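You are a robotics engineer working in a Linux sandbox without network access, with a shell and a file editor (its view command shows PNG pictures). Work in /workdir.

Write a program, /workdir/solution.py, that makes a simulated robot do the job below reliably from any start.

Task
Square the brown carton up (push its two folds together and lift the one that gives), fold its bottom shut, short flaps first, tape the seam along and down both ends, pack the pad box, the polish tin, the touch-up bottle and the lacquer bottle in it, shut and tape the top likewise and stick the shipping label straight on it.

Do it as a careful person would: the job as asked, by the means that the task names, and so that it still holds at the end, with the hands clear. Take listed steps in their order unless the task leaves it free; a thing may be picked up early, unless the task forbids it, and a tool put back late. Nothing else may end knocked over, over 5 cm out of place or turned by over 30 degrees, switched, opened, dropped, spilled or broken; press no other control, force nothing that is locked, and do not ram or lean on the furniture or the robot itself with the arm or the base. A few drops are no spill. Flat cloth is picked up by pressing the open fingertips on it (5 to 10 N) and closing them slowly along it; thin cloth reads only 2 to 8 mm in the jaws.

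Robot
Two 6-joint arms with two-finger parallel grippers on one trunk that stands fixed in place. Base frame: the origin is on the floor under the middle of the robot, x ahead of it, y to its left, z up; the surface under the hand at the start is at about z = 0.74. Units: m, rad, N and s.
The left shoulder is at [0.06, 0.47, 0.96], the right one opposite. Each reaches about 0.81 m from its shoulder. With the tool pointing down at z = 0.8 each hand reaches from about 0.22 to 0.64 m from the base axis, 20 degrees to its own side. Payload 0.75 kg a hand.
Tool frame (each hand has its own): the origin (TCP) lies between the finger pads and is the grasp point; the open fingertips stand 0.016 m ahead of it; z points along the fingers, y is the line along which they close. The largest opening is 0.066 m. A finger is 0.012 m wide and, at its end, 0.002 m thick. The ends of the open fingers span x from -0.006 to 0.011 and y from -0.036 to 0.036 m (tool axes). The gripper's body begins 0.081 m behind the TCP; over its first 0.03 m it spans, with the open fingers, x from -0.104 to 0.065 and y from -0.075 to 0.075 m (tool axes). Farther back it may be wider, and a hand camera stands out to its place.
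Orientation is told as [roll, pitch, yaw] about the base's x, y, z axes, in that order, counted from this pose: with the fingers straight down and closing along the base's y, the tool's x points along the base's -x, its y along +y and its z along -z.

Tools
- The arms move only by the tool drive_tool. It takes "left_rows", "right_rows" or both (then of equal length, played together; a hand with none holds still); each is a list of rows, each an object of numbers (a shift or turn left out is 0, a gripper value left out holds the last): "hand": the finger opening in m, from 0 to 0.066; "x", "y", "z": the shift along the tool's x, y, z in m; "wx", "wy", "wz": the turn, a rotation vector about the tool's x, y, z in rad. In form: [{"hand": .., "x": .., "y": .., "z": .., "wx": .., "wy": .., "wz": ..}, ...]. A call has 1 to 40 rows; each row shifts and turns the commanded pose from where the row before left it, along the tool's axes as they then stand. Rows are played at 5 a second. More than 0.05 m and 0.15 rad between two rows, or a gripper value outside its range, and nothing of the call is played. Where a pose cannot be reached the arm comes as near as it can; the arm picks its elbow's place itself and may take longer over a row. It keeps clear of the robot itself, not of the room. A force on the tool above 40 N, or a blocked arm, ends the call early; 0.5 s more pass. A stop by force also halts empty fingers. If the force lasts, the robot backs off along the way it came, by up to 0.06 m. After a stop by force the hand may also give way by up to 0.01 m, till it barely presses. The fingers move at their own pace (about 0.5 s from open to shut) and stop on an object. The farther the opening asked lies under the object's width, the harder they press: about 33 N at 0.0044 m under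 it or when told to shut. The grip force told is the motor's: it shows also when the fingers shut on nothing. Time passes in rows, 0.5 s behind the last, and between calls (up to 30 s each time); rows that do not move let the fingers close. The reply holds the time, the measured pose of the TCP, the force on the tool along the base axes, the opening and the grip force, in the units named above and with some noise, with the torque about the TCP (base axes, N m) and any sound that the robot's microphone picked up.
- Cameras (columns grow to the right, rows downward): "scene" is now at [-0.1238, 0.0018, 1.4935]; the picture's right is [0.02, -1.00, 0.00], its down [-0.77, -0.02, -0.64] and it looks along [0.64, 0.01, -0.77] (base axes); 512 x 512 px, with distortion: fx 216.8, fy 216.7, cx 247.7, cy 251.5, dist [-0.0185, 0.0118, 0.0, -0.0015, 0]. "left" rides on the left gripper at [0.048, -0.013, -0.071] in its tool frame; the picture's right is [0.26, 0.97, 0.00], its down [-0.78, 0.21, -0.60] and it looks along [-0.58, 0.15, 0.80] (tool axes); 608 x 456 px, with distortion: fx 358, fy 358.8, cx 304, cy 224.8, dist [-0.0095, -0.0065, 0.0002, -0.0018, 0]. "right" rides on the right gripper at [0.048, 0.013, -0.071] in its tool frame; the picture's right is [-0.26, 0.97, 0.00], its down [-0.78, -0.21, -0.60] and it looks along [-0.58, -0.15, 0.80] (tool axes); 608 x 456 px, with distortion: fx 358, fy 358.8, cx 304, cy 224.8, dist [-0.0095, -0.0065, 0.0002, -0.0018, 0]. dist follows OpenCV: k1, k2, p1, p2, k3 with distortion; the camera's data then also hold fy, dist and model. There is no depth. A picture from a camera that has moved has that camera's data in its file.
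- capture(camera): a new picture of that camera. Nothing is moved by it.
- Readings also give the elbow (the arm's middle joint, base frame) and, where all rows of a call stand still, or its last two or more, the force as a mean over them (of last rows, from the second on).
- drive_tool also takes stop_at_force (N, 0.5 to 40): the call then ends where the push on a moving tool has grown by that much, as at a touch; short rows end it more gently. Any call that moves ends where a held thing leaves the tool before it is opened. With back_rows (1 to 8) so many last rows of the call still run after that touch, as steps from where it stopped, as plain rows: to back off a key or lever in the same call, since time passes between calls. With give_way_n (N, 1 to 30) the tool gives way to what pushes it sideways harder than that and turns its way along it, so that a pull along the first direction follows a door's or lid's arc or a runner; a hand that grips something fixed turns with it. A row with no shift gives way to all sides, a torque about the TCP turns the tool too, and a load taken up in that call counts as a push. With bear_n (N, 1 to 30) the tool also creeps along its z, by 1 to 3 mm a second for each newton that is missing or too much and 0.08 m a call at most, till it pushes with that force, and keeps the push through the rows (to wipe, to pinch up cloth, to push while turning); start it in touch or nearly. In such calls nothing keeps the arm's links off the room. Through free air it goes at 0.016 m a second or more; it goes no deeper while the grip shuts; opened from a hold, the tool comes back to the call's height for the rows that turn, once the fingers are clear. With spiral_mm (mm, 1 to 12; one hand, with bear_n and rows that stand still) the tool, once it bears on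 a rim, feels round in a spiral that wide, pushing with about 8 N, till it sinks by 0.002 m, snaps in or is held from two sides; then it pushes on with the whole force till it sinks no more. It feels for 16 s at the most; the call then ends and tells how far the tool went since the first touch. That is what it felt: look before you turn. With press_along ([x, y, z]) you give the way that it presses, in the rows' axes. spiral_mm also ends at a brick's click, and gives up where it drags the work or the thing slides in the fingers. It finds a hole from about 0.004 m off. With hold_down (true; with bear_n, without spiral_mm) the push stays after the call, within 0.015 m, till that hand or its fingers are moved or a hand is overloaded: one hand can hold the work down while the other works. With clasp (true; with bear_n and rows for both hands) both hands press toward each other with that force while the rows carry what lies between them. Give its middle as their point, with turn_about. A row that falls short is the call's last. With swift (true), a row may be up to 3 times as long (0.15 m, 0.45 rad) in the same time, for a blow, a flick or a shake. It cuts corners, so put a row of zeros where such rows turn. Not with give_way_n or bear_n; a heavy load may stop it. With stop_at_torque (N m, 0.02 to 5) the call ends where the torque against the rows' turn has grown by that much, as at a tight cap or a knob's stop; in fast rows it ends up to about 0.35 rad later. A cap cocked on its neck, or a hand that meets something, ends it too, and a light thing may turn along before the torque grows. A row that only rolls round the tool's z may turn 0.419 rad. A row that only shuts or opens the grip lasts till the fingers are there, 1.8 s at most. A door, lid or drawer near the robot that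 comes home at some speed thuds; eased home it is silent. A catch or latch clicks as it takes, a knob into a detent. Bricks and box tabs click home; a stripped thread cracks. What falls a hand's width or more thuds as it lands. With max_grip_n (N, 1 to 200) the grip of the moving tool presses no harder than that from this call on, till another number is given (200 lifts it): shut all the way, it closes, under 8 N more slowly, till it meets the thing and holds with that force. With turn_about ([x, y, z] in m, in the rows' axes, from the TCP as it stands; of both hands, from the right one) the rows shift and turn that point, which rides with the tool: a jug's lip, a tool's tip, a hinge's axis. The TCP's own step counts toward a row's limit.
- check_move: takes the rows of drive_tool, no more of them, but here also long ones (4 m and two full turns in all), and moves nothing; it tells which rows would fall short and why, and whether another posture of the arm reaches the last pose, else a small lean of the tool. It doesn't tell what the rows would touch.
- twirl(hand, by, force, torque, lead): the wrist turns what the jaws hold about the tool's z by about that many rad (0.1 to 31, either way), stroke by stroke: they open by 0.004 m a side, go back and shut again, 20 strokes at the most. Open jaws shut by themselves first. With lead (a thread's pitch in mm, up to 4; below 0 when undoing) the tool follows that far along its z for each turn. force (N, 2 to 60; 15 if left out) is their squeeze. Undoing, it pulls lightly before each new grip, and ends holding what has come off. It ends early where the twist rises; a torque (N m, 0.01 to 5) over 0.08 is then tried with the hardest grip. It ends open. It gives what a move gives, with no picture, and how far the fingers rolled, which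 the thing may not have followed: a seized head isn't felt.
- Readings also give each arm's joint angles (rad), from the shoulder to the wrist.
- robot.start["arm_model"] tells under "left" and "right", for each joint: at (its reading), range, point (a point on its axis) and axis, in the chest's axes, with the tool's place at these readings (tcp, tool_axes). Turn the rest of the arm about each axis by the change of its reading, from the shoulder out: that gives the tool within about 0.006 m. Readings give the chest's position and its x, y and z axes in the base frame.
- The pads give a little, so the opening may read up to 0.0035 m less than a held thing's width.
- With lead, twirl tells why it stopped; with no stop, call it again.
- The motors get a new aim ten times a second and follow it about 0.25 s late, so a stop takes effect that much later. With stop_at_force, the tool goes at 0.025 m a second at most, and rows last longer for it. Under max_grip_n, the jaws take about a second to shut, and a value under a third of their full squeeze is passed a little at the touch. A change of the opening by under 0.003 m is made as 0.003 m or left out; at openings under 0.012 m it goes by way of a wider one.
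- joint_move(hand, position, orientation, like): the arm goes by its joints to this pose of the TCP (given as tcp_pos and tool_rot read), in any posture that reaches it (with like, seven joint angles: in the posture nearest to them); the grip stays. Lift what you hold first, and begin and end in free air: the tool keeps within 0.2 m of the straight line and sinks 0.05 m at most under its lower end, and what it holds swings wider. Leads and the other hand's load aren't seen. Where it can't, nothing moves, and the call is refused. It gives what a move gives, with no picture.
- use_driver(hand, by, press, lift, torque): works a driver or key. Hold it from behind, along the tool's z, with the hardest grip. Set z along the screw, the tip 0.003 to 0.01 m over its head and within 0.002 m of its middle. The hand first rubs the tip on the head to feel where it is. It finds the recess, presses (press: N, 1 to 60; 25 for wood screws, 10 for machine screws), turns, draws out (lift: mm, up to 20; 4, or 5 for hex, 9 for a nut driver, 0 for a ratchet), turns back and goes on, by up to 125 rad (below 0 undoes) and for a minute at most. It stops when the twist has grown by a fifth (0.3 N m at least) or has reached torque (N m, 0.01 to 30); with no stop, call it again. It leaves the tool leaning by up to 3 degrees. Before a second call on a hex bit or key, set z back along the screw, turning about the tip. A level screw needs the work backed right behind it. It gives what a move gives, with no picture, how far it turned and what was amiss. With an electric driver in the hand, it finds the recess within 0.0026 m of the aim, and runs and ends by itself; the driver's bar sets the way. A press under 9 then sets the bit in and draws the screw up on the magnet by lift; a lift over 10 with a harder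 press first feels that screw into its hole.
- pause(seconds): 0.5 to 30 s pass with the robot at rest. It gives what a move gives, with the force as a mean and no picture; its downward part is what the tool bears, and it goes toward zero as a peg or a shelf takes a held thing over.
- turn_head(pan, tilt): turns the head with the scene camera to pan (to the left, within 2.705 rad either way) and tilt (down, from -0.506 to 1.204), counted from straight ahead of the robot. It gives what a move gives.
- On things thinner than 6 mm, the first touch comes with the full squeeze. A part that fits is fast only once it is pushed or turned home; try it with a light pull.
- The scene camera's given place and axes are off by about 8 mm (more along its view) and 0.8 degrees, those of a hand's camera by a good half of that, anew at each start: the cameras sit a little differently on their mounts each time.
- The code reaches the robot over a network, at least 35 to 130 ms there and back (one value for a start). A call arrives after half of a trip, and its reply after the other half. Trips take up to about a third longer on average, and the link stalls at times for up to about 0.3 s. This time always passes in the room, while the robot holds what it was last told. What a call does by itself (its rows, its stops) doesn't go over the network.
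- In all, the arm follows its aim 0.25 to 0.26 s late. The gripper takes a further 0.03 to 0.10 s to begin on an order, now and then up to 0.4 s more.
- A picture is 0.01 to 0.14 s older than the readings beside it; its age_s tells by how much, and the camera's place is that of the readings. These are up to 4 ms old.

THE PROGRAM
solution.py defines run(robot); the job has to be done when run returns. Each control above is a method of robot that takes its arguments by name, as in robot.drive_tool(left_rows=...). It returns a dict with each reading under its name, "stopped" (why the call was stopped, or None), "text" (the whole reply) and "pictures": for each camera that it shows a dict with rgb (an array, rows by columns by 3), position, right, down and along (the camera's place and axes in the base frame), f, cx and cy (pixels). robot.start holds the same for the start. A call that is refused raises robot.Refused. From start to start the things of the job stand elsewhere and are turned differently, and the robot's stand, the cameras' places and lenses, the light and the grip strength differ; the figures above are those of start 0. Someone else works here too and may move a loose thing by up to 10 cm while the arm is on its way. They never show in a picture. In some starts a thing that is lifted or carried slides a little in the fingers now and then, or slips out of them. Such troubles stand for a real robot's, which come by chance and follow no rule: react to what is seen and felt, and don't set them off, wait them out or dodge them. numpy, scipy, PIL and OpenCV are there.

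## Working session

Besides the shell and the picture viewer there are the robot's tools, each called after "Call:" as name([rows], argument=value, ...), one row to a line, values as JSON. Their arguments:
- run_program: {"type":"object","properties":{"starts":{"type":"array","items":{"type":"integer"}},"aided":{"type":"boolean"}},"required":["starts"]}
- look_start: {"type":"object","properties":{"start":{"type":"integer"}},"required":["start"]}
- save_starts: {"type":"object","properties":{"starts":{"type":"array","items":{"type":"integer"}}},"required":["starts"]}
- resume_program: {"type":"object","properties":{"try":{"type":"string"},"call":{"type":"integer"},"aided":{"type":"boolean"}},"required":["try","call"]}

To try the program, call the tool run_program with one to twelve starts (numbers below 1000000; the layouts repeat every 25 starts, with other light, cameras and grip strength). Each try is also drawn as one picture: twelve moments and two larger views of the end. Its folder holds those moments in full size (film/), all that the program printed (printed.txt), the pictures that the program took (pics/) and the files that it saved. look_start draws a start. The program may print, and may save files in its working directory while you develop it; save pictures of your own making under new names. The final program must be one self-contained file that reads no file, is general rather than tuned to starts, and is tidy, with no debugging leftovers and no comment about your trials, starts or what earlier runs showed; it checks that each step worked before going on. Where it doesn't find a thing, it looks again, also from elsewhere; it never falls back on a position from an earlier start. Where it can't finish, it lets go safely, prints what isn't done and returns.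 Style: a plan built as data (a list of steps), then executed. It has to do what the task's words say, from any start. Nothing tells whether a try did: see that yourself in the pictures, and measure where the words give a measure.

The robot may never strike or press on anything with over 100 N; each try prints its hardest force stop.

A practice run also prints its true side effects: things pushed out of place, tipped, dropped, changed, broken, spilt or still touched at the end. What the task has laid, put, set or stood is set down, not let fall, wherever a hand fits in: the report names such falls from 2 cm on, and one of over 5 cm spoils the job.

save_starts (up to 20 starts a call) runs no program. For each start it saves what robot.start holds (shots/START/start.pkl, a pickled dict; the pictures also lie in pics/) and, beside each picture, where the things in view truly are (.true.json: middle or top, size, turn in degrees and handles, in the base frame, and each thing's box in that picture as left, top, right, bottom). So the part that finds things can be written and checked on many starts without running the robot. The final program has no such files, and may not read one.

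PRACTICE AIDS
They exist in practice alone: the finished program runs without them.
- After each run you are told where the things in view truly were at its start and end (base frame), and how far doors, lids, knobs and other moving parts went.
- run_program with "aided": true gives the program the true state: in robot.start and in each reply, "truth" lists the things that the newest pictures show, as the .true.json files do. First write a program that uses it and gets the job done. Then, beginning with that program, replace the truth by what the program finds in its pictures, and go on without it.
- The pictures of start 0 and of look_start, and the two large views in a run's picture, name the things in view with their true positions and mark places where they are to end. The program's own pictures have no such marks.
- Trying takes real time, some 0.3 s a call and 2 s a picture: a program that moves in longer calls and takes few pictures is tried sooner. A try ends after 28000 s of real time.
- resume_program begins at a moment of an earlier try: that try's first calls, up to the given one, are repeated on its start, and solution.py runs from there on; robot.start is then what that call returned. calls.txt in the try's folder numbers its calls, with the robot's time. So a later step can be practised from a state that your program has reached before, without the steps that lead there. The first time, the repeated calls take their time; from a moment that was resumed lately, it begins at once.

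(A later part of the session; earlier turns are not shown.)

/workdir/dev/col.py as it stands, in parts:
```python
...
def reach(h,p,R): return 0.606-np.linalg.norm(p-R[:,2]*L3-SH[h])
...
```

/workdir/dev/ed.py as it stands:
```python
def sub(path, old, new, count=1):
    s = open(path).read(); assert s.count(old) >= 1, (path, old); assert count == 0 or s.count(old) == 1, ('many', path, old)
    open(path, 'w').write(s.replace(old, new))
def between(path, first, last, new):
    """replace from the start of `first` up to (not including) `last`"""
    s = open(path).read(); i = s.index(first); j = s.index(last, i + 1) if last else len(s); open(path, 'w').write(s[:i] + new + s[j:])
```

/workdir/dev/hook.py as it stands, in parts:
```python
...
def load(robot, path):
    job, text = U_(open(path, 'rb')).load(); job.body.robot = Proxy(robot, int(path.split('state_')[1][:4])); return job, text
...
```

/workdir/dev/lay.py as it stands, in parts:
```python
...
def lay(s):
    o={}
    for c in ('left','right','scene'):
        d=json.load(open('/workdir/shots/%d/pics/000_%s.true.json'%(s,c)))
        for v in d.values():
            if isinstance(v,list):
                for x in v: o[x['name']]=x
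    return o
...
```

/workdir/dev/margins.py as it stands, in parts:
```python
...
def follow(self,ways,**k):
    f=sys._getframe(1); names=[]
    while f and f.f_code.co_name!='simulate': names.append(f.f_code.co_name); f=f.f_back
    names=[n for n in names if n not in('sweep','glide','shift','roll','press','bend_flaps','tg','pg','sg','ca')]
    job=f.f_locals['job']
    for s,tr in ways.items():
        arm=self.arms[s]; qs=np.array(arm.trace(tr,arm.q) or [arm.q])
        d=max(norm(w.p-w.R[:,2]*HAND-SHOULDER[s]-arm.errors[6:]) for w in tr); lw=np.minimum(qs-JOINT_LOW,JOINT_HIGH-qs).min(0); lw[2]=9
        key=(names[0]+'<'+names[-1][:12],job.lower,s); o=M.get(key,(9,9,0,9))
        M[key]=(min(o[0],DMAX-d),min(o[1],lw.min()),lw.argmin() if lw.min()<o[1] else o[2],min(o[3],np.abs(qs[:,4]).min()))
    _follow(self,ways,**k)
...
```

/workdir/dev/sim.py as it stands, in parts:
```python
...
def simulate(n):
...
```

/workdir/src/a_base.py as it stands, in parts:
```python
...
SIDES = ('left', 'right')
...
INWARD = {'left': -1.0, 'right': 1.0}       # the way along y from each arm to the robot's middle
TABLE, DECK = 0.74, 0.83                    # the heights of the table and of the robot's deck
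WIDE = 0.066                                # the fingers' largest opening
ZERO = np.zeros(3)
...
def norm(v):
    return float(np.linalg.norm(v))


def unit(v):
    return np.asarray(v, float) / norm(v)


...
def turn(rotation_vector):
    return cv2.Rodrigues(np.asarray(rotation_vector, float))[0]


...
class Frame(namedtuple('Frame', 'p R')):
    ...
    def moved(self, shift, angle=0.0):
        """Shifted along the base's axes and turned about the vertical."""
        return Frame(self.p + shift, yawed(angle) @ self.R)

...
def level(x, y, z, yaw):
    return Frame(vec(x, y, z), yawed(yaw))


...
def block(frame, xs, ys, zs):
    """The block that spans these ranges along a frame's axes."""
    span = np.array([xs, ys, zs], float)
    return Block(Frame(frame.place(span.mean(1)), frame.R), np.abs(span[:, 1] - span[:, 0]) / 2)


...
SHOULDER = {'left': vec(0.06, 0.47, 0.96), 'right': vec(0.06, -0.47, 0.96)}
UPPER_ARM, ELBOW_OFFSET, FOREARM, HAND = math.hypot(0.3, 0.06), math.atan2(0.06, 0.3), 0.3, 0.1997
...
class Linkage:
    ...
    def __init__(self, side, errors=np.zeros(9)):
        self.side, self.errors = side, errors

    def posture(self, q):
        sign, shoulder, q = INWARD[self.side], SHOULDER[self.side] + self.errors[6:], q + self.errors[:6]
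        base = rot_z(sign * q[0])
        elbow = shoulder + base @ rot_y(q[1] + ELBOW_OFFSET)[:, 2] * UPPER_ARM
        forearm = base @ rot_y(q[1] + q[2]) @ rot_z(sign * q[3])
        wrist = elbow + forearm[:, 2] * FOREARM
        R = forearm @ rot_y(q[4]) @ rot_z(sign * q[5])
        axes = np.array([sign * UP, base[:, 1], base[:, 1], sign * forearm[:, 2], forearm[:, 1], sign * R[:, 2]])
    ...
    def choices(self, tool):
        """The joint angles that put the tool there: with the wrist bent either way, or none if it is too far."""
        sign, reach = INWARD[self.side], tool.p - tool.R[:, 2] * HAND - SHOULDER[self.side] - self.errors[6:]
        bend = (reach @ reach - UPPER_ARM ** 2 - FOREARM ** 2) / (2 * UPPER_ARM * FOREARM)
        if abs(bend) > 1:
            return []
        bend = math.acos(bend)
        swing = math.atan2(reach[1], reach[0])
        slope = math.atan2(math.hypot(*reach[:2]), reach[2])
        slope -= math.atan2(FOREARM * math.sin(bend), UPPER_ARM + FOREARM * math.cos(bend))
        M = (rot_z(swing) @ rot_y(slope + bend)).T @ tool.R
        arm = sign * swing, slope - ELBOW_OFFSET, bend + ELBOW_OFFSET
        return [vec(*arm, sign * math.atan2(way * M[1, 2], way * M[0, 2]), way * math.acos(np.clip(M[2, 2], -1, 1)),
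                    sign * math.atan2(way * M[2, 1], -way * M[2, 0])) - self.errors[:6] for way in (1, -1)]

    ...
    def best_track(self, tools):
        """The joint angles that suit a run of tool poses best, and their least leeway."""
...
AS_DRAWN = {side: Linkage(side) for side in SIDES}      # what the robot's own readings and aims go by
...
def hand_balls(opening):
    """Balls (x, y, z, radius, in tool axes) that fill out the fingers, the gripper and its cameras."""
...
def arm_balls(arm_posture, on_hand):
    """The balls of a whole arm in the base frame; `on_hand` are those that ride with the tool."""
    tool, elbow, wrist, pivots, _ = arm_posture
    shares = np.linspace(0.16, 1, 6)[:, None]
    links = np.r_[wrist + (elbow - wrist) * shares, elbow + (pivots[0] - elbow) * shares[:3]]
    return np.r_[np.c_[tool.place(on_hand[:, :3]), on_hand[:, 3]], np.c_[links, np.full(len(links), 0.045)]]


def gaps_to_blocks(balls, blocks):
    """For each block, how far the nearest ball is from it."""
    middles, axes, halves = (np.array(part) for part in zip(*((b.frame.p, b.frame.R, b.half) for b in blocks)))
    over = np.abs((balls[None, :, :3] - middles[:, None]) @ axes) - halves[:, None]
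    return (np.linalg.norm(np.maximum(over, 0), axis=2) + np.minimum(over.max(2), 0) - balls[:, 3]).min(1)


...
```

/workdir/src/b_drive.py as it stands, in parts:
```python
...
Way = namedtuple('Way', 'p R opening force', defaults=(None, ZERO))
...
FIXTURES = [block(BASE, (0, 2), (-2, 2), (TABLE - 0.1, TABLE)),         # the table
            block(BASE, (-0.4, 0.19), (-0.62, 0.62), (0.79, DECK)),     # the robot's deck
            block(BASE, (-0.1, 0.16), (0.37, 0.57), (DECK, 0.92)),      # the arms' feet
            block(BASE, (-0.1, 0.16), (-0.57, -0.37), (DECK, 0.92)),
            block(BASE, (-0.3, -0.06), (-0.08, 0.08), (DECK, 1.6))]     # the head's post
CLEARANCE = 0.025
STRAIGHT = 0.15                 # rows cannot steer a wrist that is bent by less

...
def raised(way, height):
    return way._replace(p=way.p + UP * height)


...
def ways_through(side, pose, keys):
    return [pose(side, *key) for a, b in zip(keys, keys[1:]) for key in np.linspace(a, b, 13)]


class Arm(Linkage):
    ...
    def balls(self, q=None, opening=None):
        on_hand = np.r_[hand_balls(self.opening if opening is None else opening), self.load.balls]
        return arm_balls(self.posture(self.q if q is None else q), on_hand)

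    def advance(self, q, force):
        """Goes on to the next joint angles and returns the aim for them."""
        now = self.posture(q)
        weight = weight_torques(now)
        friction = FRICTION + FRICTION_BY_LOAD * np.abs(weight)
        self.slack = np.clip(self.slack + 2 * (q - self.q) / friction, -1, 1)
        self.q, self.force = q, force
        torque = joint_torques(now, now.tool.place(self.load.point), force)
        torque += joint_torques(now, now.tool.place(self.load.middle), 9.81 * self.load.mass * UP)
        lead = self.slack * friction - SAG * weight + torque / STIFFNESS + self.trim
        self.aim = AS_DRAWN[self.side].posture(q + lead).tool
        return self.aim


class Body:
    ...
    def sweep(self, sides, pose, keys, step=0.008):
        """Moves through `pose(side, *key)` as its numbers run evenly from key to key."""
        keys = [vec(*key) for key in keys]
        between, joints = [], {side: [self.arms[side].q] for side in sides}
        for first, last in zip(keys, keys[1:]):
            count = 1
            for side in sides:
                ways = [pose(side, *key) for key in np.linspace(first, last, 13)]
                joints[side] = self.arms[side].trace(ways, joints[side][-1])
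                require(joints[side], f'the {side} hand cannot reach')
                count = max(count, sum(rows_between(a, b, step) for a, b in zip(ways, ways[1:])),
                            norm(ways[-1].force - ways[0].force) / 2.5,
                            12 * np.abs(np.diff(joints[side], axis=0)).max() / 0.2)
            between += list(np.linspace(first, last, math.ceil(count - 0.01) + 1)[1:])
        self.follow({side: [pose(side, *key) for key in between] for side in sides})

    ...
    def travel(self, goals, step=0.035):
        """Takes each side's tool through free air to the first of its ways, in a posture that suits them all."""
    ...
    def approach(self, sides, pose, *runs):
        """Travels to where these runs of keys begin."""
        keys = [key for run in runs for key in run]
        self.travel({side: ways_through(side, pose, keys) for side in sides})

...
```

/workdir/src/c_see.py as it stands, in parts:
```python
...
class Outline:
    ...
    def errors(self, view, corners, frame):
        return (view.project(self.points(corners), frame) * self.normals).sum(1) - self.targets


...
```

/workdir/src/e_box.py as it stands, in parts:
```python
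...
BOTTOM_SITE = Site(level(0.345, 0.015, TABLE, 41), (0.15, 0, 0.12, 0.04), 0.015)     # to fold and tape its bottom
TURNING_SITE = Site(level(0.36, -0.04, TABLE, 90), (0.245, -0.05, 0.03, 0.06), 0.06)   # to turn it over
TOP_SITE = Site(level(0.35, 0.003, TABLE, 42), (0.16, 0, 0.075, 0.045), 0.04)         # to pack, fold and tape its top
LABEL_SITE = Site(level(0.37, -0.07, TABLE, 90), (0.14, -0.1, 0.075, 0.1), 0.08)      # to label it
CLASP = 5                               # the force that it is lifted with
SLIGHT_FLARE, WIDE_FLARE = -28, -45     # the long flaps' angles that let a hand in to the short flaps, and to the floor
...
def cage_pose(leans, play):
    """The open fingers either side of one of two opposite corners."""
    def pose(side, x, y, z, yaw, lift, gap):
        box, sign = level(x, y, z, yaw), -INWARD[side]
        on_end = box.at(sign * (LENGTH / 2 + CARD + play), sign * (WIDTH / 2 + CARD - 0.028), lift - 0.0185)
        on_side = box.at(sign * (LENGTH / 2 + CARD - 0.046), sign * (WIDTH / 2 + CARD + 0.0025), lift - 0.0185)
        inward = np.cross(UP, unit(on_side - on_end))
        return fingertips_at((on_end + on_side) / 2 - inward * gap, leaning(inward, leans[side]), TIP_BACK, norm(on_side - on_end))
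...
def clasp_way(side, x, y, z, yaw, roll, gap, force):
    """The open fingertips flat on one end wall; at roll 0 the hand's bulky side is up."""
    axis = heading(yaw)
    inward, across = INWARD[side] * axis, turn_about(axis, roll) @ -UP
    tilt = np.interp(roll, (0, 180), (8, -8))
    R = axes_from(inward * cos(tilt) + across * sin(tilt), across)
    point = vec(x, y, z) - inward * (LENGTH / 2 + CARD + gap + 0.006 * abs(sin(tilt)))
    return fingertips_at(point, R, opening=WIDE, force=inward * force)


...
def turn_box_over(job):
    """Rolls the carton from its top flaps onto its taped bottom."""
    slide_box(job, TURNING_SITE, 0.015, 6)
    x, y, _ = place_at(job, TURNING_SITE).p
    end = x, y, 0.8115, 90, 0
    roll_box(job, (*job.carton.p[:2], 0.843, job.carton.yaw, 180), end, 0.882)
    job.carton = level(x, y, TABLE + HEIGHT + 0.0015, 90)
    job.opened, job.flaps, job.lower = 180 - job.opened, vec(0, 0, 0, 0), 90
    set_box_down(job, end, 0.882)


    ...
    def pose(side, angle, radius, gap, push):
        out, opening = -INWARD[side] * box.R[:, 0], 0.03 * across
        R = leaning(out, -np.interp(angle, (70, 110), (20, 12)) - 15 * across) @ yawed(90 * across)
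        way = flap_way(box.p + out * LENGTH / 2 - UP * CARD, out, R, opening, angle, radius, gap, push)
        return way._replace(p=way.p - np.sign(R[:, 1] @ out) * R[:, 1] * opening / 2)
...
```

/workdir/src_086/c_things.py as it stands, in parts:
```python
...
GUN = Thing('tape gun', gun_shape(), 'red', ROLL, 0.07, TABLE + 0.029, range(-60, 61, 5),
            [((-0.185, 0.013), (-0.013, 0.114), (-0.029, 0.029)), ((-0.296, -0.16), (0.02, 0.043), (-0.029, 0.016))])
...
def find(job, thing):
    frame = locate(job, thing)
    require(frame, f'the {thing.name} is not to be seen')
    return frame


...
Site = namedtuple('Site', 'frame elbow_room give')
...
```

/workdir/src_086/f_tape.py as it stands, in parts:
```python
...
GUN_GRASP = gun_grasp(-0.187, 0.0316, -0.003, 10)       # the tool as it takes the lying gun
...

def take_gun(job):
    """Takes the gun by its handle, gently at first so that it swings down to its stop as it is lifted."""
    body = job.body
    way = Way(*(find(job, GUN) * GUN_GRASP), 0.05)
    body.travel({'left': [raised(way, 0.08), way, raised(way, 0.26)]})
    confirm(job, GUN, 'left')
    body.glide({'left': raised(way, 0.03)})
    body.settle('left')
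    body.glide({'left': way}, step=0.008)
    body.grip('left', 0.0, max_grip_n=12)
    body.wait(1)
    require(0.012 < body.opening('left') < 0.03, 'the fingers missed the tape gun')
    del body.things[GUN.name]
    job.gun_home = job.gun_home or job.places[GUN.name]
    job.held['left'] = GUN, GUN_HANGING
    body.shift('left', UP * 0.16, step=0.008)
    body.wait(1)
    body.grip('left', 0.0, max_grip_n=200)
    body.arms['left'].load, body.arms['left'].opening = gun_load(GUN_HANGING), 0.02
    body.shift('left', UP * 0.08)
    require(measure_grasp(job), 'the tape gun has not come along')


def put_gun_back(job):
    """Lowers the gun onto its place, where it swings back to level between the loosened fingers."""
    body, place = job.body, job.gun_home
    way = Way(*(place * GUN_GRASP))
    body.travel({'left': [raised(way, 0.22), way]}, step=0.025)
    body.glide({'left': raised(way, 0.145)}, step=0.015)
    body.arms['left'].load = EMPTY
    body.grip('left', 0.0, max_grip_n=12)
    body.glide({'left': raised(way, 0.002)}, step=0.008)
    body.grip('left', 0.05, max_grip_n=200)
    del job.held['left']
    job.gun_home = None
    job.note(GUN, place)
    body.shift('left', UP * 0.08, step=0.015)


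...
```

```bash
cd /workdir && cat > /tmp/r2.py <<'EOF'
import sys
sys.argv=['x']
src=open('/workdir/dev/sim.py').read().split("if __name__=='__main__':")[0]; exec(src)
L=AS_DRAWN
for n in range(25):
    o=lay(n); x=o.get('red tape gun',dict(centre=[.474,.363,.769],yaw=9)); g=level(*x['centre'],x['yaw'])*level(.1415,-.0505,0,0)
    way=Way(*(g*GUN_GRASP)); tr,least=L['left'].best_track([raised(way,.08),way,raised(way,.26)])
    print(n,x['centre'],x['yaw'],'%.2f'%least,tr[1],tr[2][3:])
for roll in (0,5,10,170,180,185,190):
    for z in (.8115,.882):
        print(roll,z,*[L[s].best_track([clasp_way(s,.36,-.07,z,90,roll,0,0)])[0][0] for s in SIDES])
EOF
export OMP_NUM_THREADS=1 OPENBLAS_NUM_THREADS=1; python /tmp/r2.py
```

```text
0 [0.474, 0.363, 0.769] 9 0.48 [ 0.388  0.455  2.046 -0.19   0.499 -2.436] [-0.094  1.303 -2.578]
1 [0.406, 0.384, 0.769] 2.0 0.35 [ 0.384  0.306  2.351 -0.218  0.333 -2.522] [-0.074  1.268 -2.706]
2 [0.415, 0.418, 0.769] -5.0 0.06 [ 0.229  0.294  2.375 -0.083  0.301 -2.922] [-0.026  1.255 -2.994]
3 [0.432, 0.528, 0.769] -3.0 0.12 [-0.148  0.318  2.325  0.107  0.329  2.843] [0.036 1.255 2.933]
4 [0.474, 0.363, 0.769] 9 0.48 [ 0.388  0.455  2.046 -0.19   0.499 -2.436] [-0.094  1.303 -2.578]
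5 [0.407, 0.384, 0.769] 2.0 0.35 [ 0.383  0.307  2.347 -0.216  0.335 -2.525] [-0.074  1.267 -2.708]
6 [0.474, 0.363, 0.769] 9 0.48 [ 0.388  0.455  2.046 -0.19   0.499 -2.436] [-0.094  1.303 -2.578]
7 [0.408, 0.432, 0.769] 6.0 0.27 [ 0.237  0.289  2.386 -0.193  0.308 -2.621] [-0.061  1.264 -2.787]
8 [0.407, 0.384, 0.769] 2.0 0.35 [ 0.383  0.307  2.347 -0.216  0.335 -2.525] [-0.074  1.267 -2.708]
9 [0.407, 0.284, 0.769] 2.0 0.63 [ 0.66   0.402  2.153 -0.251  0.464 -2.229] [-0.116  1.303 -2.423]
10 [0.474, 0.363, 0.769] 9 0.48 [ 0.388  0.455  2.046 -0.19   0.499 -2.436] [-0.094  1.303 -2.578]
11 [0.407, 0.284, 0.769] 2.0 0.63 [ 0.66   0.402  2.153 -0.251  0.464 -2.229] [-0.116  1.303 -2.423]
12 [0.424, 0.304, 0.769] 4.0 0.59 [ 0.589  0.411  2.135 -0.238  0.468 -2.278] [-0.11   1.301 -2.461]
13 [0.474, 0.363, 0.769] 9 0.48 [ 0.388  0.455  2.046 -0.19   0.499 -2.436] [-0.094  1.303 -2.578]
14 [0.406, 0.334, 0.769] 2.0 0.50 [ 0.534  0.347  2.266 -0.248  0.392 -2.35 ] [-0.098  1.281 -2.551]
15 [0.457, 0.384, 0.769] 2.0 0.29 [ 0.327  0.396  2.166 -0.151  0.42  -2.647] [-0.064  1.271 -2.766]
16 [0.406, 0.434, 0.769] 2.0 0.17 [ 0.213  0.279  2.405 -0.149  0.291 -2.754] [-0.045  1.26  -2.883]
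17 [0.406, 0.384, 0.769] 2.0 0.35 [ 0.384  0.306  2.351 -0.218  0.333 -2.522] [-0.074  1.268 -2.706]
18 [0.456, 0.33, 0.769] 7.0 0.54 [ 0.486  0.446  2.065 -0.21   0.497 -2.355] [-0.103  1.306 -2.513]
19 [0.441, 0.413, 0.769] 6.0 0.30 [ 0.271  0.356  2.247 -0.172  0.381 -2.611] [-0.067  1.266 -2.751]
20 [0.431, 0.381, 0.769] -1.0 0.26 [ 0.351  0.346  2.267 -0.159  0.367 -2.664] [-0.06   1.262 -2.794]
21 [0.474, 0.363, 0.769] 9 0.48 [ 0.388  0.455  2.046 -0.19   0.499 -2.436] [-0.094  1.303 -2.578]
22 [0.407, 0.284, 0.769] 2.0 0.63 [ 0.66   0.402  2.153 -0.251  0.464 -2.229] [-0.116  1.303 -2.423]
23 [0.406, 0.384, 0.769] 2.0 0.35 [ 0.384  0.306  2.351 -0.218  0.333 -2.522] [-0.074  1.268 -2.706]
24 [0.438, 0.381, 0.769] -3.0 0.21 [ 0.336  0.356  2.248 -0.134  0.373 -2.738] [-0.051  1.26  -2.847]
0 0.8115 [ 0.639  0.822  1.933 -1.015 -1.212  0.329] [ 0.269  0.76   2.177 -1.335 -1.38   0.201]
0 0.882 [ 0.639  0.611  1.998 -1.068 -1.138  0.466] [ 0.269  0.515  2.247 -1.372 -1.342  0.376]
5 0.8115 [ 0.634  0.829  1.923 -1.029 -1.223  0.422] [ 0.266  0.767  2.165 -1.348 -1.39   0.293]
5 0.882 [ 0.634  0.619  1.989 -1.079 -1.152  0.558] [ 0.266  0.524  2.237 -1.382 -1.355  0.465]
10 0.8115 [ 0.63   0.838  1.913 -1.04  -1.236  0.513] [ 0.264  0.776  2.155 -1.359 -1.401  0.384]
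10 0.882 [ 0.63   0.628  1.981 -1.088 -1.166  0.647] [ 0.264  0.534  2.227 -1.39  -1.368  0.553]
170 0.8115 [0.644 0.834 1.942 2.167 1.231 0.126] [ 0.271  0.776  2.185  1.838  1.399 -0.001]
170 0.882 [0.644 0.621 2.011 2.118 1.153 0.257] [0.271 0.528 2.26  1.805 1.356 0.17 ]
180 0.8115 [ 0.638  0.827  1.932 -1.014 -1.214 -2.816] [0.268 0.766 2.174 1.806 1.381 0.197]
180 0.882 [ 0.638  0.616  1.998 -1.066 -1.14  -2.68 ] [ 0.268  0.521  2.246 -1.371 -1.343 -2.771]
185 0.8115 [ 0.634  0.83   1.923 -1.032 -1.217 -2.719] [0.266 0.769 2.165 1.791 1.383 0.293]
185 0.882 [ 0.634  0.62   1.989 -1.084 -1.146 -2.583] [ 0.266  0.525  2.237 -1.386 -1.348 -2.676]
190 0.8115 [ 0.63   0.834  1.914 -1.049 -1.221 -2.623] [ 0.264  0.772  2.156 -1.365 -1.386 -2.754]
190 0.882 [ 0.63   0.624  1.98  -1.1   -1.152 -2.487] [ 0.264  0.529  2.227 -1.4   -1.354 -2.582]
```

```bash
cd /workdir && cat > /tmp/e2.py <<'EOF'
exec(open('dev/ed.py').read())
A='src/a_base.py'; B='src/b_drive.py'; E='src/e_box.py'; F='src/f_tape.py'
sub(A,'''        self.side, self.errors = side, errors

    def posture(self, q):
        sign, shoulder, q = INWARD[self.side], SHOULDER[self.side] + self.errors[6:], q + self.errors[:6]
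''','''        self.side, self.errors = side, errors

    @property
    def shoulder(self):
        return SHOULDER[self.side] + self.errors[6:]

    def posture(self, q):
        sign, shoulder, q = INWARD[self.side], self.shoulder, q + self.errors[:6]
''')
sub(A,'HAND - SHOULDER[self.side] - self.errors[6:]','HAND - self.shoulder')
sub(B,'''STRAIGHT = 0.15 ''','''REACH = 0.598                   # from shoulder to wrist, with the elbow still well bent
STRAIGHT = 0.15 ''')
sub(B,'''    def advance(self, q, force):''','''    def eased(self, way):
        """The way, tilted a little about the point that it works with where the wrist would be out of reach."""
        point, wrist = way.p + way.R @ self.load.point, way.p - way.R[:, 2] * HAND
        axis = np.cross(wrist - point, unit(self.shoulder - wrist))
        tilt = turn(unit(axis) * np.clip((norm(self.shoulder - wrist) - REACH) / norm(axis), 0, 0.15))
        return way._replace(p=point + tilt @ (way.p - point), R=tilt @ way.R)

    def advance(self, q, force):''')
sub(B,'ways = [pose(side, *key) for key in np.linspace(first, last, 13)]','ways = [self.arms[side].eased(pose(side, *key)) for key in np.linspace(first, last, 13)]')
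sub(B,'self.follow({side: [pose(side, *key) for key in between] for side in sides})','self.follow({side: [self.arms[side].eased(pose(side, *key)) for key in between] for side in sides})')
sub(B,'self.travel({side: ways_through(side, pose, keys) for side in sides})','self.travel({side: list(map(self.arms[side].eased, ways_through(side, pose, keys))) for side in sides})')
sub(E,'end = x, y, 0.8115, 90, 0','end = x, y, 0.8115, 90, 5')
sub(E,'job.carton.yaw, 180), end','job.carton.yaw, 185), end')
sub(F,'''def take_gun(job):''','''def handle_way(job, place):
    """The way that takes the gun where it lies; a little askew where the wrist cannot roll so far."""
    def merit(way):
        return min(0.08, job.body.arms['left'].best_track([raised(way, height) for height in (0, 0.08, 0.26)])[1])

    grasp = place * GUN_GRASP
    return max((Way(*grasp.moved(ZERO, skew)) for skew in (0, 3, -3, 6, -6, 9, -9, 12, -12)), key=merit)


def take_gun(job):''')
sub(F,"way = Way(*(find(job, GUN) * GUN_GRASP), 0.05)","way = handle_way(job, find(job, GUN))._replace(opening=0.05)")
sub(F,"way = Way(*(place * GUN_GRASP))","way = handle_way(job, place)")
sub('dev/margins.py','SHOULDER[s]-arm.errors[6:]','arm.shoulder')
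EOF
python /tmp/e2.py && ./mk.sh && export OMP_NUM_THREADS=1 OPENBLAS_NUM_THREADS=1 && time python dev/margins.py 56 2 27 52 3 18 9 6
```

```text
built
pick_good<set_goods_as                         0 right reach   1mm (L3, med 15)  leeway 0.04 j1 (L52, med 0.07) bend 0.50 (L27)
drag_carton<square_carto                       0 left  reach  38mm (L9, med 63)  leeway 0.20 j1 (L9, med 0.30) bend 0.43 (L6)
drag_carton<square_carto                       0 right reach  29mm (L3, med 192)  leeway 0.16 j1 (L3, med 0.65) bend 0.32 (L52)
slide_box<flare_long_f                         0 right reach   9mm (L27, med 19)  leeway 0.23 j1 (L27, med 0.33) bend 0.67 (L52)
flare_long_flaps<flare_long_f                  0 right reach  19mm (L27, med 29)  leeway 0.46 j1 (L27, med 0.53) bend 1.47 (L52)
fold_short_flaps<fold_short_f                  0 left  reach   7mm (L56, med 11)  leeway 0.30 j4 (L56, med 0.33) bend 1.34 (L52)
fold_long_flaps<fold_long_fl                   0 right reach  15mm (L27, med 26)  leeway 0.44 j1 (L27, med 0.50) bend 1.36 (L52)
take_gun<tape_seam                             0 left  reach 163mm (L56, med 206)  leeway 0.11 j5 (L27, med 0.31) bend 0.28 (L52)
lay_tape<tape_seam                             0 left  reach  20mm (L56, med 25)  leeway 0.58 j1 (L56, med 0.60) bend 0.96 (L52)
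put_gun_back<tape_seam                         0 left  reach 181mm (L56, med 226)  leeway 0.12 j5 (L27, med 0.32) bend 0.29 (L52)
slide_box<turn_box_ove                         0 right reach   8mm (L27, med 18)  leeway 0.24 j1 (L27, med 0.34) bend 0.74 (L52)
set_box_down<turn_box_ove                     90 left  reach 202mm (L9, med 225)  leeway 0.25 j5 (L52, med 0.29) bend 1.13 (L9)
set_box_down<turn_box_ove                     90 right reach 251mm (L27, med 261)  leeway 0.17 j5 (L56, med 0.22) bend 1.32 (L2)
slide_box<flare_long_f                        90 left  reach 177mm (L9, med 199)  leeway 0.71 j1 (L9, med 0.77) bend 0.10 (L52)
slide_box<flare_long_f                        90 right reach  27mm (L27, med 37)  leeway 0.24 j1 (L27, med 0.31) bend 0.55 (L52)
set_good<pack                                 90 right reach   7mm (L27, med 13)  leeway 0.28 j1 (L27, med 0.37) bend 0.57 (L56)
fold_short_flaps<fold_short_f                 90 left  reach   7mm (L56, med 25)  leeway 0.22 j1 (L56, med 0.39) bend 1.21 (L52)
fold_short_flaps<fold_short_f                 90 right reach 124mm (L27, med 142)  leeway 0.22 j5 (L56, med 0.32) bend 0.38 (L56)
fold_long_flaps<fold_long_fl                  90 left  reach 140mm (L56, med 176)  leeway 0.74 j1 (L56, med 0.84) bend 0.17 (L27)
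take_gun<tape_seam                            90 left  reach 163mm (L56, med 206)  leeway 0.11 j5 (L27, med 0.31) bend 0.28 (L52)
lay_tape<tape_seam                            90 left  reach   9mm (L56, med 43)  leeway 0.44 j1 (L56, med 0.50) bend 0.75 (L52)
put_gun_back<tape_seam                        90 left  reach 181mm (L56, med 226)  leeway 0.12 j5 (L27, med 0.32) bend 0.29 (L52)
slide_box<stick_label                         90 left  reach 101mm (L56, med 156)  leeway 0.50 j1 (L56, med 0.66) bend 0.12 (L52)
slide_box<stick_label                         90 right reach  27mm (L27, med 51)  leeway 0.25 j1 (L27, med 0.38) bend 0.62 (L52)
peel_label<stick_label                        90 left  reach  56mm (L18, med 166)  leeway 0.24 j1 (L18, med 0.42) bend 0.65 (L3)
lay_label<stick_label                         90 left  reach  14mm (L18, med 90)  leeway 0.26 j1 (L18, med 0.50) bend 0.59 (L6)
pick_good<set_goods_as                         0 left  reach   2mm (L3, med 2)  leeway 0.06 j1 (L3, med 0.06) bend 0.52 (L3)
real	1m8.964s
user	2m10.409s
sys	0m0.227s
```

```bash
cd /workdir && cat > /tmp/e3.py <<'EOF'
exec(open('dev/ed.py').read())
E='src/e_box.py'
between(E,'def cage_lean(','def slide_box','''def cage_lean(arm, keys):
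    """The lean nearest to the usual one with which an arm goes through these keys with a bent wrist, clear of the deck."""
    def merit(lean):
        track, least = arm.best_track(ways_through(arm.side, cage_pose({arm.side: lean}, 0), keys))
        if not track:
            return -math.inf
        gaps = [gaps_to_blocks(arm.balls(q), FIXTURES[1:2])[0] for q in track[::4]]
        return min(least, 0.15) + 15 * min(*gaps, 0.005) + 0.5 * min(*(abs(q[4]) for q in track), STRAIGHT)
    return max((35, 30, 40, 25, 45, 20), key=merit)


''')
EOF
python /tmp/e3.py && ./mk.sh && cat > /tmp/r3.py <<'EOF'
import sys
sys.argv=['x']
src=open('/workdir/dev/sim.py').read().split("if __name__=='__main__':")[0]; exec(src)
_cl=cage_lean; LL=[]
def cage_lean(arm,keys):
    r=_cl(arm,keys); tr,l=arm.best_track(ways_through(arm.side, cage_pose({arm.side: r}, 0), keys)); LL.append('%s%d/%.2f/%.2f'%(arm.side[0],r,l,min(abs(q[4]) for q in tr))); return r
def one(n): r=simulate(n); return r+'\n    '+' '.join(LL)
from multiprocessing import Pool
with Pool(2,maxtasksperchild=1) as p:
    for r in p.imap(one,[0,1,6,9,27,52,56,43]): print(r)
EOF
export OMP_NUM_THREADS=1 OPENBLAS_NUM_THREADS=1; python /tmp/r3.py
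```

```text
built
 0 t=1409 cpu=15 tou:r9 pol:r9 pad:r19 lac:r39 pinch25/0  | 
    l35/0.96/0.32 r35/0.33/0.68 l35/0.94/0.31 r35/0.35/0.75 l30/0.80/0.25 r35/0.30/0.58 l30/0.67/0.29 r35/0.36/0.64
 1 t=1414 cpu=15 pol:r9 tou:r9 lac:r9 pad:r54 pinch25/0  | 
    l35/0.96/0.32 r35/0.33/0.68 l35/0.94/0.31 r35/0.35/0.75 l30/0.80/0.25 r35/0.30/0.58 l30/0.72/0.27 r35/0.32/0.64
 6 t=1408 cpu=17 pol:r9 tou:r9 lac:r9 pad:r30 pinch25/0  | 
    l35/0.96/0.32 r35/0.33/0.68 l35/0.94/0.31 r35/0.35/0.75 l30/0.74/0.27 r35/0.30/0.60 l35/0.53/0.21 r35/0.43/0.66
 9 t=1405 cpu=15 pad:r0 lac:r9 pol:r9 tou:r19 pinch25/0  | 9turn_box_o/l/tape g=0
    l35/0.86/0.34 r35/0.39/0.68 l35/0.82/0.33 r35/0.41/0.75 l30/0.71/0.29 r35/0.39/0.58 l35/0.60/0.16 r35/0.40/0.64
27 t=1410 cpu=15 pol:r9 lac:r19 pad:r19 tou:r39 pinch25/0  | 
    l35/0.96/0.32 r35/0.23/0.72 l35/0.94/0.31 r35/0.26/0.79 l30/0.79/0.25 r35/0.23/0.62 l30/0.71/0.27 r35/0.25/0.69
52 t=1402 cpu=15 pol:r9 lac:r9 pad:r9 tou:r29 pinch25/0  | 
    l35/0.95/0.31 r35/0.40/0.66 l35/0.94/0.30 r35/0.42/0.73 l30/0.81/0.24 r35/0.35/0.55 l30/0.71/0.26 r35/0.37/0.62
56 t=1399 cpu=17 pol:r9 tou:r9 lac:r9 pad:r30 pinch25/0  | 
    l35/0.93/0.33 r35/0.33/0.68 l35/0.92/0.33 r35/0.36/0.75 l35/0.72/0.15 r35/0.31/0.60 l35/0.50/0.23 r35/0.43/0.67
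43 t=1409 cpu=15 pad:r0 tou:r9 lac:r9 pol:r9 pinch32/-12  | 
    l35/0.95/0.37 r35/0.17/0.76 l35/0.92/0.36 r35/0.24/0.83 l35/0.73/0.18 r35/0.24/0.67 l35/0.52/0.26 r35/0.37/0.74
```

```bash
cd /workdir && sed -i 's/TURNING_SITE = Site(level(0.36, -0.04, TABLE, 90), (0.245, -0.05, 0.03, 0.06), 0.06)  /TURNING_SITE = Site(level(0.36, -0.04, TABLE, 90), (0.245, -0.05, 0.03, 0.068), 0.08)/' src/e_box.py && grep -n "_SITE =" src/*.py && export OMP_NUM_THREADS=1 OPENBLAS_NUM_THREADS=1 && python dev/margins.py 9 34 36 47 | grep -i "turn_box\|FAIL"; python dev/sim.py 9 34 36 47 12 14; ./mk.sh; cp -r src src_087
```

```text
src/d_flat.py:4:SQUARING_SITE = Site(level(0.36, -0.04, TABLE, 0), (0.05, 0.24, 0.03, 0.06), 0.06)
src/e_box.py:4:BOTTOM_SITE = Site(level(0.345, 0.015, TABLE, 41), (0.15, 0, 0.12, 0.04), 0.015)     # to fold and tape its bottom
src/e_box.py:5:TURNING_SITE = Site(level(0.36, -0.04, TABLE, 90), (0.245, -0.05, 0.03, 0.068), 0.08) # to turn it over
src/e_box.py:6:TOP_SITE = Site(level(0.35, 0.003, TABLE, 42), (0.16, 0, 0.075, 0.045), 0.04)         # to pack, fold and tape its top
src/e_box.py:7:LABEL_SITE = Site(level(0.37, -0.07, TABLE, 90), (0.14, -0.1, 0.075, 0.1), 0.08)      # to label it
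set_box_down<turn_box_ove                     90 right reach 274mm (L9, med 279)  leeway 0.18 j5 (L34, med 0.20) bend 1.38 (L34)
 9 t=1413 cpu=14 pad:r0 lac:r9 pol:r9 tou:r19 pinch25/0  | 9turn_box_o/l/tape g=0
34 t=1395 cpu=15 pad:r0 lac:r9 pol:r9 tou:r9 pinch25/0  | 9turn_box_o/l/tape g=0
36 t=1415 cpu=14 tou:r9 lac:r9 pol:r19 pad:r30 pinch25/0  | 9turn_box_o/l/tape g=0
47 t=1397 cpu=14 tou:r9 pad:r0 lac:r19 pol:r29 pinch25/0  | 9turn_box_o/l/tape g=0
12 t=1379 cpu=14 pol:r9 lac:r9 tou:r9 pad:r19 pinch25/0  | 
14 t=1407 cpu=15 lac:r9 pad:r0 tou:r9 pol:r9 pinch25/0  | 9turn_box_o/l/tape g=0
built
```

```bash
cd /workdir && export OMP_NUM_THREADS=1 OPENBLAS_NUM_THREADS=1 && VERB=1 python dev/sim.py 9 14 | grep "tape g" | head -20; python - <<'EOF'
exec(open('/workdir/dev/vo.py').read())
for n,(gx,gy) in ((9,(.407,.284)),(14,(.406,.334))):
    g=level(gx,gy,.769,2)*level(.1415,-.0505,0,0); bl=[block(g,*s) for s in GUN.spans]
    for y in (-.04,-.07,-.1,-.12):
        out=[]
        for key in ((.843,90,185,.035),(.843,90,185,.013),(.8115,90,5,.013),(.8415,90,5,.035),(.8115,90,0,.013)):
            w=clasp_way('left',.36,y,*key,0); L=AS_DRAWN['left']; q=L.best_track([w])[0][0]; b=arm_balls(L.posture(q),hand_balls(WIDE))
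            gs=[gaps_to_blocks(x[None],bl).min() for x in b]; out.append('%d@%d'%(min(gs)*1e3,np.argmin(gs)))
        print(n,y,out)
EOF
```

```text
('9turn_box_o', 'l', 'tape g') sweep 10 22 1 [0.36  0.025 0.815]
('9turn_box_o', 'l', 'tape g') sweep 12 22 1 [0.36  0.025 0.815]
('9turn_box_o', 'l', 'tape g') sweep 14 22 1 [0.36  0.033 0.815]
 9 t=1413 cpu=16 pad:r0 lac:r9 pol:r9 tou:r19 pinch25/0  | 9turn_box_o/l/tape g=0
('9turn_box_o', 'l', 'tape g') sweep 10 22 1 [0.36  0.075 0.815]
('9turn_box_o', 'l', 'tape g') sweep 12 22 1 [0.36  0.075 0.815]
('9turn_box_o', 'l', 'tape g') sweep 14 22 1 [0.36  0.083 0.815]
14 t=1407 cpu=16 lac:r9 pad:r0 tou:r9 pol:r9 pinch25/0  | 9turn_box_o/l/tape g=0
9 -0.04 ['-22@13', '-17@13', '-5@15', '-2@12', '-4@15']
9 -0.07 ['-11@13', '-2@14', '0@17', '24@15', '2@15']
9 -0.1 ['2@14', '21@14', '0@17', '30@17', '2@17']
9 -0.12 ['19@14', '32@17', '1@17', '30@17', '3@17']
14 -0.04 ['-4@14', '12@14', '0@17', '27@15', '2@17']
14 -0.07 ['19@14', '32@17', '1@17', '30@17', '3@17']
14 -0.1 ['33@17', '41@17', '15@17', '32@17', '17@17']
14 -0.12 ['40@17', '52@17', '30@17', '39@17', '31@17']
```

```bash
cd /workdir && python - <<'EOF'
exec(open('dev/ed.py').read())
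E='src/e_box.py'
sub(E,'np.interp(roll, (0, 180), (8, -8))','np.interp(roll, (5, 185), (8, -8))')
between(E,'BOTTOM_SITE = ','CLASP = 5','''BOTTOM_SITE = Site(level(0.345, 0.015, TABLE, 41), (0.15, 0, 0.12, 0.04), 0.015)        # to fold and tape its bottom
TURNING_SITE = Site(level(0.36, -0.04, TABLE, 90), (0.245, -0.05, 0.03, 0.068), 0.08)   # to turn it over
TOP_SITE = Site(level(0.35, 0.003, TABLE, 42), (0.16, 0, 0.075, 0.045), 0.04)           # to pack, fold and tape its top
LABEL_SITE = Site(level(0.37, -0.07, TABLE, 90), (0.14, -0.1, 0.075, 0.1), 0.08)        # to label it
''')
EOF
./mk.sh; rm -rf src_087; cp -r src src_087
```

```text
built
```

Call:
run_program(starts=[51,57,60,67,53,52,59,56,66,54,74,61], aided=true)

```text
start 51: the program ran to its end; ended at 1705 s after 857 calls; force stops 0; side effects: none; picture: runs/087_start51/film.png
truly, at the start (base frame, m): brown carton middle [0.363, 0.145, 0.742], turned -90.0 degrees; pad box middle [0.604, 0.056, 0.754], turned 46.0 degrees; brown carton inside top [0.318, 0.145, 0.813], turned -90.0 degrees; polish tin middle [0.437, -0.235, 0.753], turned 12.0 degrees; touch-up bottle middle [0.598, -0.302, 0.777], turned -30.0 degrees; lacquer bottle middle [0.612, -0.198, 0.777], turned -174.0 degrees; shipping label middle [0.576, 0.24, 0.815], turned -90.0 degrees; brown carton left top flap middle [0.445, 0.175, 0.748], turned to 0.0 degrees (shut 90.0, open 0.0); brown carton left wall middle [0.363, 0.175, 0.748], turned to 2.0 degrees (shut 90.0, open 0.0); red tape gun middle [0.406, 0.384, 0.769], turned 2.0 degrees; brown carton front top flap middle [0.449, 0.145, 0.742], turned to 0.0 degrees (shut 90.0, open 0.0); brown carton left bottom flap middle [0.28, 0.175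, 0.748], turned to 0.0 degrees (shut 90.0, open 0.0); label feeder middle [0.614, 0.24, 0.777], turned -90.0 degrees; brown carton front bottom flap middle [0.277, 0.145, 0.742], turned to 0.0 degrees (shut 90.0, open 0.0); brown carton back top flap middle [0.449, 0.005, 0.751], turned to 0.0 degrees (shut 90.0, open 0.0); brown carton back wall middle [0.363, 0.005, 0.751], turned to 178.0 degrees (shut 90.0, open 0.0)
truly, at the end (base frame, m): brown carton middle [0.438, -0.064, 0.792], turned -90.0 degrees; shipping label middle [0.391, -0.065, 0.845], turned -180.0 degrees; red tape gun middle [0.408, 0.381, 0.769], turned 2.0 degrees; brown carton right top flap middle [0.365, -0.13, 0.839], turned to 90.7 degrees (shut 90.0, open 0.0); brown carton right wall middle [0.365, -0.166, 0.792], turned to 89.1 degrees (shut 90.0, open 0.0); brown carton back top flap middle [0.33, -0.065, 0.843], turned to 90.3 degrees (shut 90.0, open 0.0); brown carton front top flap middle [0.402, -0.064, 0.843], turned to 90.4 degrees (shut 90.0, open 0.0); brown carton back wall middle [0.294, -0.065, 0.792], turned to 90.9 degrees (shut 90.0, open 0.0)
truly, parts that move: brown carton left top flap turns from 90 (shut) to 0 (open) degrees: 0 at the start, 0 to 148.9 on the way, 91.1 at the end; brown carton left wall turns from 90 (shut) to 0 (open) degrees: 2 at the start, 2 to 135 on the way, 89.1 at the end; brown carton front top flap turns from 90 (shut) to 0 (open) degrees: 0 at the start, -81.2 to 90.4 on the way, 90.4 at the end; brown carton left bottom flap turns from 90 (shut) to 0 (open) degrees: 0 at the start, 0 to 149.1 on the way, 89.7 at the end; brown carton front bottom flap turns from 90 (shut) to 0 (open) degrees: 0 at the start, -47.9 to 90.4 on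 the way, 90 at the end; brown carton back top flap turns from 90 (shut) to 0 (open) degrees: 0 at the start, -82.4 to 90.4 on the way, 90.3 at the end; brown carton back wall turns from 90 (shut) to 0 (open) degrees: 178 at the start, 45 to 178 on the way, 90.9 at the end; brown carton back bottom flap turns from 90 (shut) to 0 (open) degrees: 0 at the start, -48.3 to 90.4 on the way, 90 at the end
done

start 57: the program ran to its end; ended at 1715 s after 879 calls; force stops 0; side effects: none; picture: runs/087_start57/film.png
truly, at the start (base frame, m): pad box middle [0.614, -0.124, 0.754], turned 127.0 degrees; brown carton inside top [0.23, 0.119, 0.813], turned -59.0 degrees; polish tin middle [0.425, -0.23, 0.753], turned 91.0 degrees; touch-up bottle middle [0.42, -0.126, 0.777], turned 38.0 degrees; lacquer bottle middle [0.625, 0.095, 0.777], turned -42.0 degrees; shipping label middle [0.523, 0.243, 0.815], turned -67.0 degrees; brown carton back bottom flap middle [0.266, -0.022, 0.751], turned to 0.0 degrees (shut 90.0, open 0.0); brown carton back wall middle [0.34, 0.021, 0.751], turned to 178.0 degrees (shut 90.0, open 0.0); brown carton back top flap middle [0.414, 0.065, 0.751], turned to 0.0 degrees (shut 90.0, open 0.0); brown carton left top flap middle [0.325, 0.21, 0.748], turned to 0.0 degrees (shut 90.0, open 0.0); brown carton front top flap middle [0.343, 0.186, 0.742], turned to 0.0 degrees (shut 90.0, open 0.0); brown carton left wall middle [0.254, 0.168, 0.748], turned to 2.0 degrees (shut 90.0, open 0.0); label feeder middle [0.558, 0.258, 0.777], turned -67.0 degrees; brown carton left bottom flap middle [0.183, 0.126, 0.748], turned to 0.0 degrees (shut 90.0, open 0.0); red tape gun middle [0.408, 0.432, 0.769],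 turned 6.0 degrees
truly, at the end (base frame, m): brown carton middle [0.433, -0.066, 0.792], turned -92.0 degrees; shipping label middle [0.382, -0.068, 0.845], turned 178.0 degrees; red tape gun middle [0.413, 0.431, 0.769], turned 5.0 degrees; brown carton right top flap middle [0.358, -0.132, 0.839], turned to 90.0 degrees (shut 90.0, open 0.0); brown carton right wall middle [0.358, -0.168, 0.792], turned to 87.6 degrees (shut 90.0, open 0.0); brown carton back top flap middle [0.325, -0.068, 0.843], turned to 90.3 degrees (shut 90.0, open 0.0); label feeder middle [0.558, 0.258, 0.777], turned -67.0 degrees; brown carton front top flap middle [0.398, -0.065, 0.843], turned to 90.3 degrees (shut 90.0, open 0.0); brown carton back wall middle [0.29, -0.066, 0.792], turned to 92.4 degrees (shut 90.0, open 0.0)
truly, parts that move: brown carton back bottom flap turns from 90 (shut) to 0 (open) degrees: 0 at the start, -47.9 to 90.4 on the way, 90 at the end; brown carton back wall turns from 90 (shut) to 0 (open) degrees: 178 at the start, 45 to 178 on the way, 92.4 at the end; brown carton back top flap turns from 90 (shut) to 0 (open) degrees: 0 at the start, -81.9 to 90.3 on the way, 90.3 at the end; brown carton left top flap turns from 90 (shut) to 0 (open) degrees: 0 at the start, 0 to 148.2 on the way, 90 at the end; brown carton front top flap turns from 90 (shut) to 0 (open) degrees: 0 at the start, -85.2 to 90.4 on the way, 90.3 at the end; brown carton left wall turns from 90 (shut) to 0 (open) degrees: 2 at the start, 2 to 135 on the way, 87.6 at the end; brown carton left bottom flap turns from 90 (shut) to 0 (open) degrees: 0 at the start, 0 to 149 on the way, 89.7 at the end; brown carton front bottom flap turns from 90 (shut) to 0 (open) degrees: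 0 at the start, -46 to 90.3 on the way, 90 at the end
done

start 60: the program ran to its end; ended at 1708 s after 875 calls; force stops 0; side effects: none; picture: runs/087_start60/film.png
truly, at the start (base frame, m): brown carton middle [0.363, 0.145, 0.742], turned -90.0 degrees; pad box middle [0.396, -0.124, 0.754], turned 180.0 degrees; brown carton inside top [0.318, 0.145, 0.813], turned -90.0 degrees; polish tin middle [0.572, 0.136, 0.753], turned -1.0 degrees; touch-up bottle middle [0.575, -0.301, 0.777], turned 51.0 degrees; lacquer bottle middle [0.537, -0.132, 0.777], turned -23.0 degrees; shipping label middle [0.576, 0.24, 0.815], turned -90.0 degrees; brown carton left wall middle [0.363, 0.175, 0.748], turned to 2.0 degrees (shut 90.0, open 0.0); brown carton right bottom flap middle [0.281, -0.025, 0.744], turned to -0.0 degrees (shut 90.0, open 0.0); brown carton left bottom flap middle [0.28, 0.175, 0.748], turned to 0.0 degrees (shut 90.0, open 0.0); brown carton back wall middle [0.363, 0.005, 0.751], turned to 178.0 degrees (shut 90.0, open 0.0); brown carton back bottom flap middle [0.277, 0.005, 0.751], turned to 0.0 degrees (shut 90.0, open 0.0); brown carton left top flap middle [0.445, 0.175, 0.748], turned to 0.0 degrees (shut 90.0, open 0.0); brown carton front bottom flap middle [0.277, 0.145, 0.742], turned to 0.0 degrees (shut 90.0, open 0.0); brown carton front top flap middle [0.449, 0.145, 0.742], turned to 0.0 degrees (shut 90.0, open 0.0); red tape gun middle [0.406, 0.384, 0.769], turned 2.0 degrees
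truly, at the end (base frame, m): brown carton middle [0.437, -0.073, 0.792], turned -93.0 degrees; shipping label middle [0.388, -0.076, 0.845], turned 177.0 degrees; red tape gun middle [0.419, 0.386, 0.769], turned 2.0 degrees; brown carton right top flap middle [0.361, -0.138, 0.839], turned to 90.1 degrees (shut 90.0, open 0.0); brown carton right wall middle [0.36, -0.174, 0.792], turned to 87.9 degrees (shut 90.0, open 0.0); brown carton back top flap middle [0.329, -0.073, 0.843], turned to 90.3 degrees (shut 90.0, open 0.0); brown carton front top flap middle [0.401, -0.071, 0.843], turned to 90.3 degrees (shut 90.0, open 0.0); brown carton back wall middle [0.293, -0.071, 0.792], turned to 92.1 degrees (shut 90.0, open 0.0)
truly, parts that move: brown carton left wall turns from 90 (shut) to 0 (open) degrees: 2 at the start, 2 to 135 on the way, 87.9 at the end; brown carton right bottom flap turns from 90 (shut) to 0 (open) degrees: -0 at the start, -0 to 145.1 on the way, 89.7 at the end; brown carton left bottom flap turns from 90 (shut) to 0 (open) degrees: 0 at the start, 0 to 148.9 on the way, 89.7 at the end; brown carton back wall turns from 90 (shut) to 0 (open) degrees: 178 at the start, 45 to 178 on the way, 92.1 at the end; brown carton back bottom flap turns from 90 (shut) to 0 (open) degrees: 0 at the start, -51.5 to 90.4 on the way, 90 at the end; brown carton left top flap turns from 90 (shut) to 0 (open) degrees: 0 at the start, 0 to 148.4 on the way, 90 at the end; brown carton front bottom flap turns from 90 (shut) to 0 (open) degrees: 0 at the start, -49.9 to 90.3 on the way, 90 at the end; brown carton front top flap turns from 90 (shut) to 0 (open) degrees: 0 at the start, -85.9 to 90.4 on the way, 90.3 at the end
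done

start 67: the program ran to its end; ended at 1750 s after 896 calls; force stops 0; side effects: none; picture: runs/087_start67/film.png
truly, at the start (base frame, m): brown carton middle [0.363, 0.145, 0.742], turned -90.0 degrees; pad box middle [0.615, 0.037, 0.754], turned -83.0 degrees; brown carton inside top [0.318, 0.145, 0.813], turned -90.0 degrees; polish tin middle [0.463, -0.139, 0.753], turned 115.0 degrees; touch-up bottle middle [0.607, -0.197, 0.777], turned 51.0 degrees; lacquer bottle middle [0.525, 0.122, 0.777], turned -103.0 degrees; shipping label middle [0.576, 0.24, 0.815], turned -90.0 degrees; brown carton back wall middle [0.363, 0.005, 0.751], turned to 178.0 degrees (shut 90.0, open 0.0); brown carton back bottom flap middle [0.277, 0.005, 0.751], turned to 0.0 degrees (shut 90.0, open 0.0); brown carton back top flap middle [0.449, 0.005, 0.751], turned to 0.0 degrees (shut 90.0, open 0.0); brown carton left wall middle [0.363, 0.175, 0.748], turned to 2.0 degrees (shut 90.0, open 0.0); brown carton left bottom flap middle [0.281, 0.175, 0.748], turned to 0.0 degrees (shut 90.0, open 0.0); brown carton left top flap middle [0.445, 0.175, 0.748], turned to 0.0 degrees (shut 90.0, open 0.0); brown carton front bottom flap middle [0.277, 0.145, 0.742], turned to 0.0 degrees (shut 90.0, open 0.0); brown carton front top flap middle [0.449, 0.145, 0.742], turned to 0.0 degrees (shut 90.0, open 0.0); red tape gun middle [0.407, 0.384, 0.769], turned 2.0 degrees
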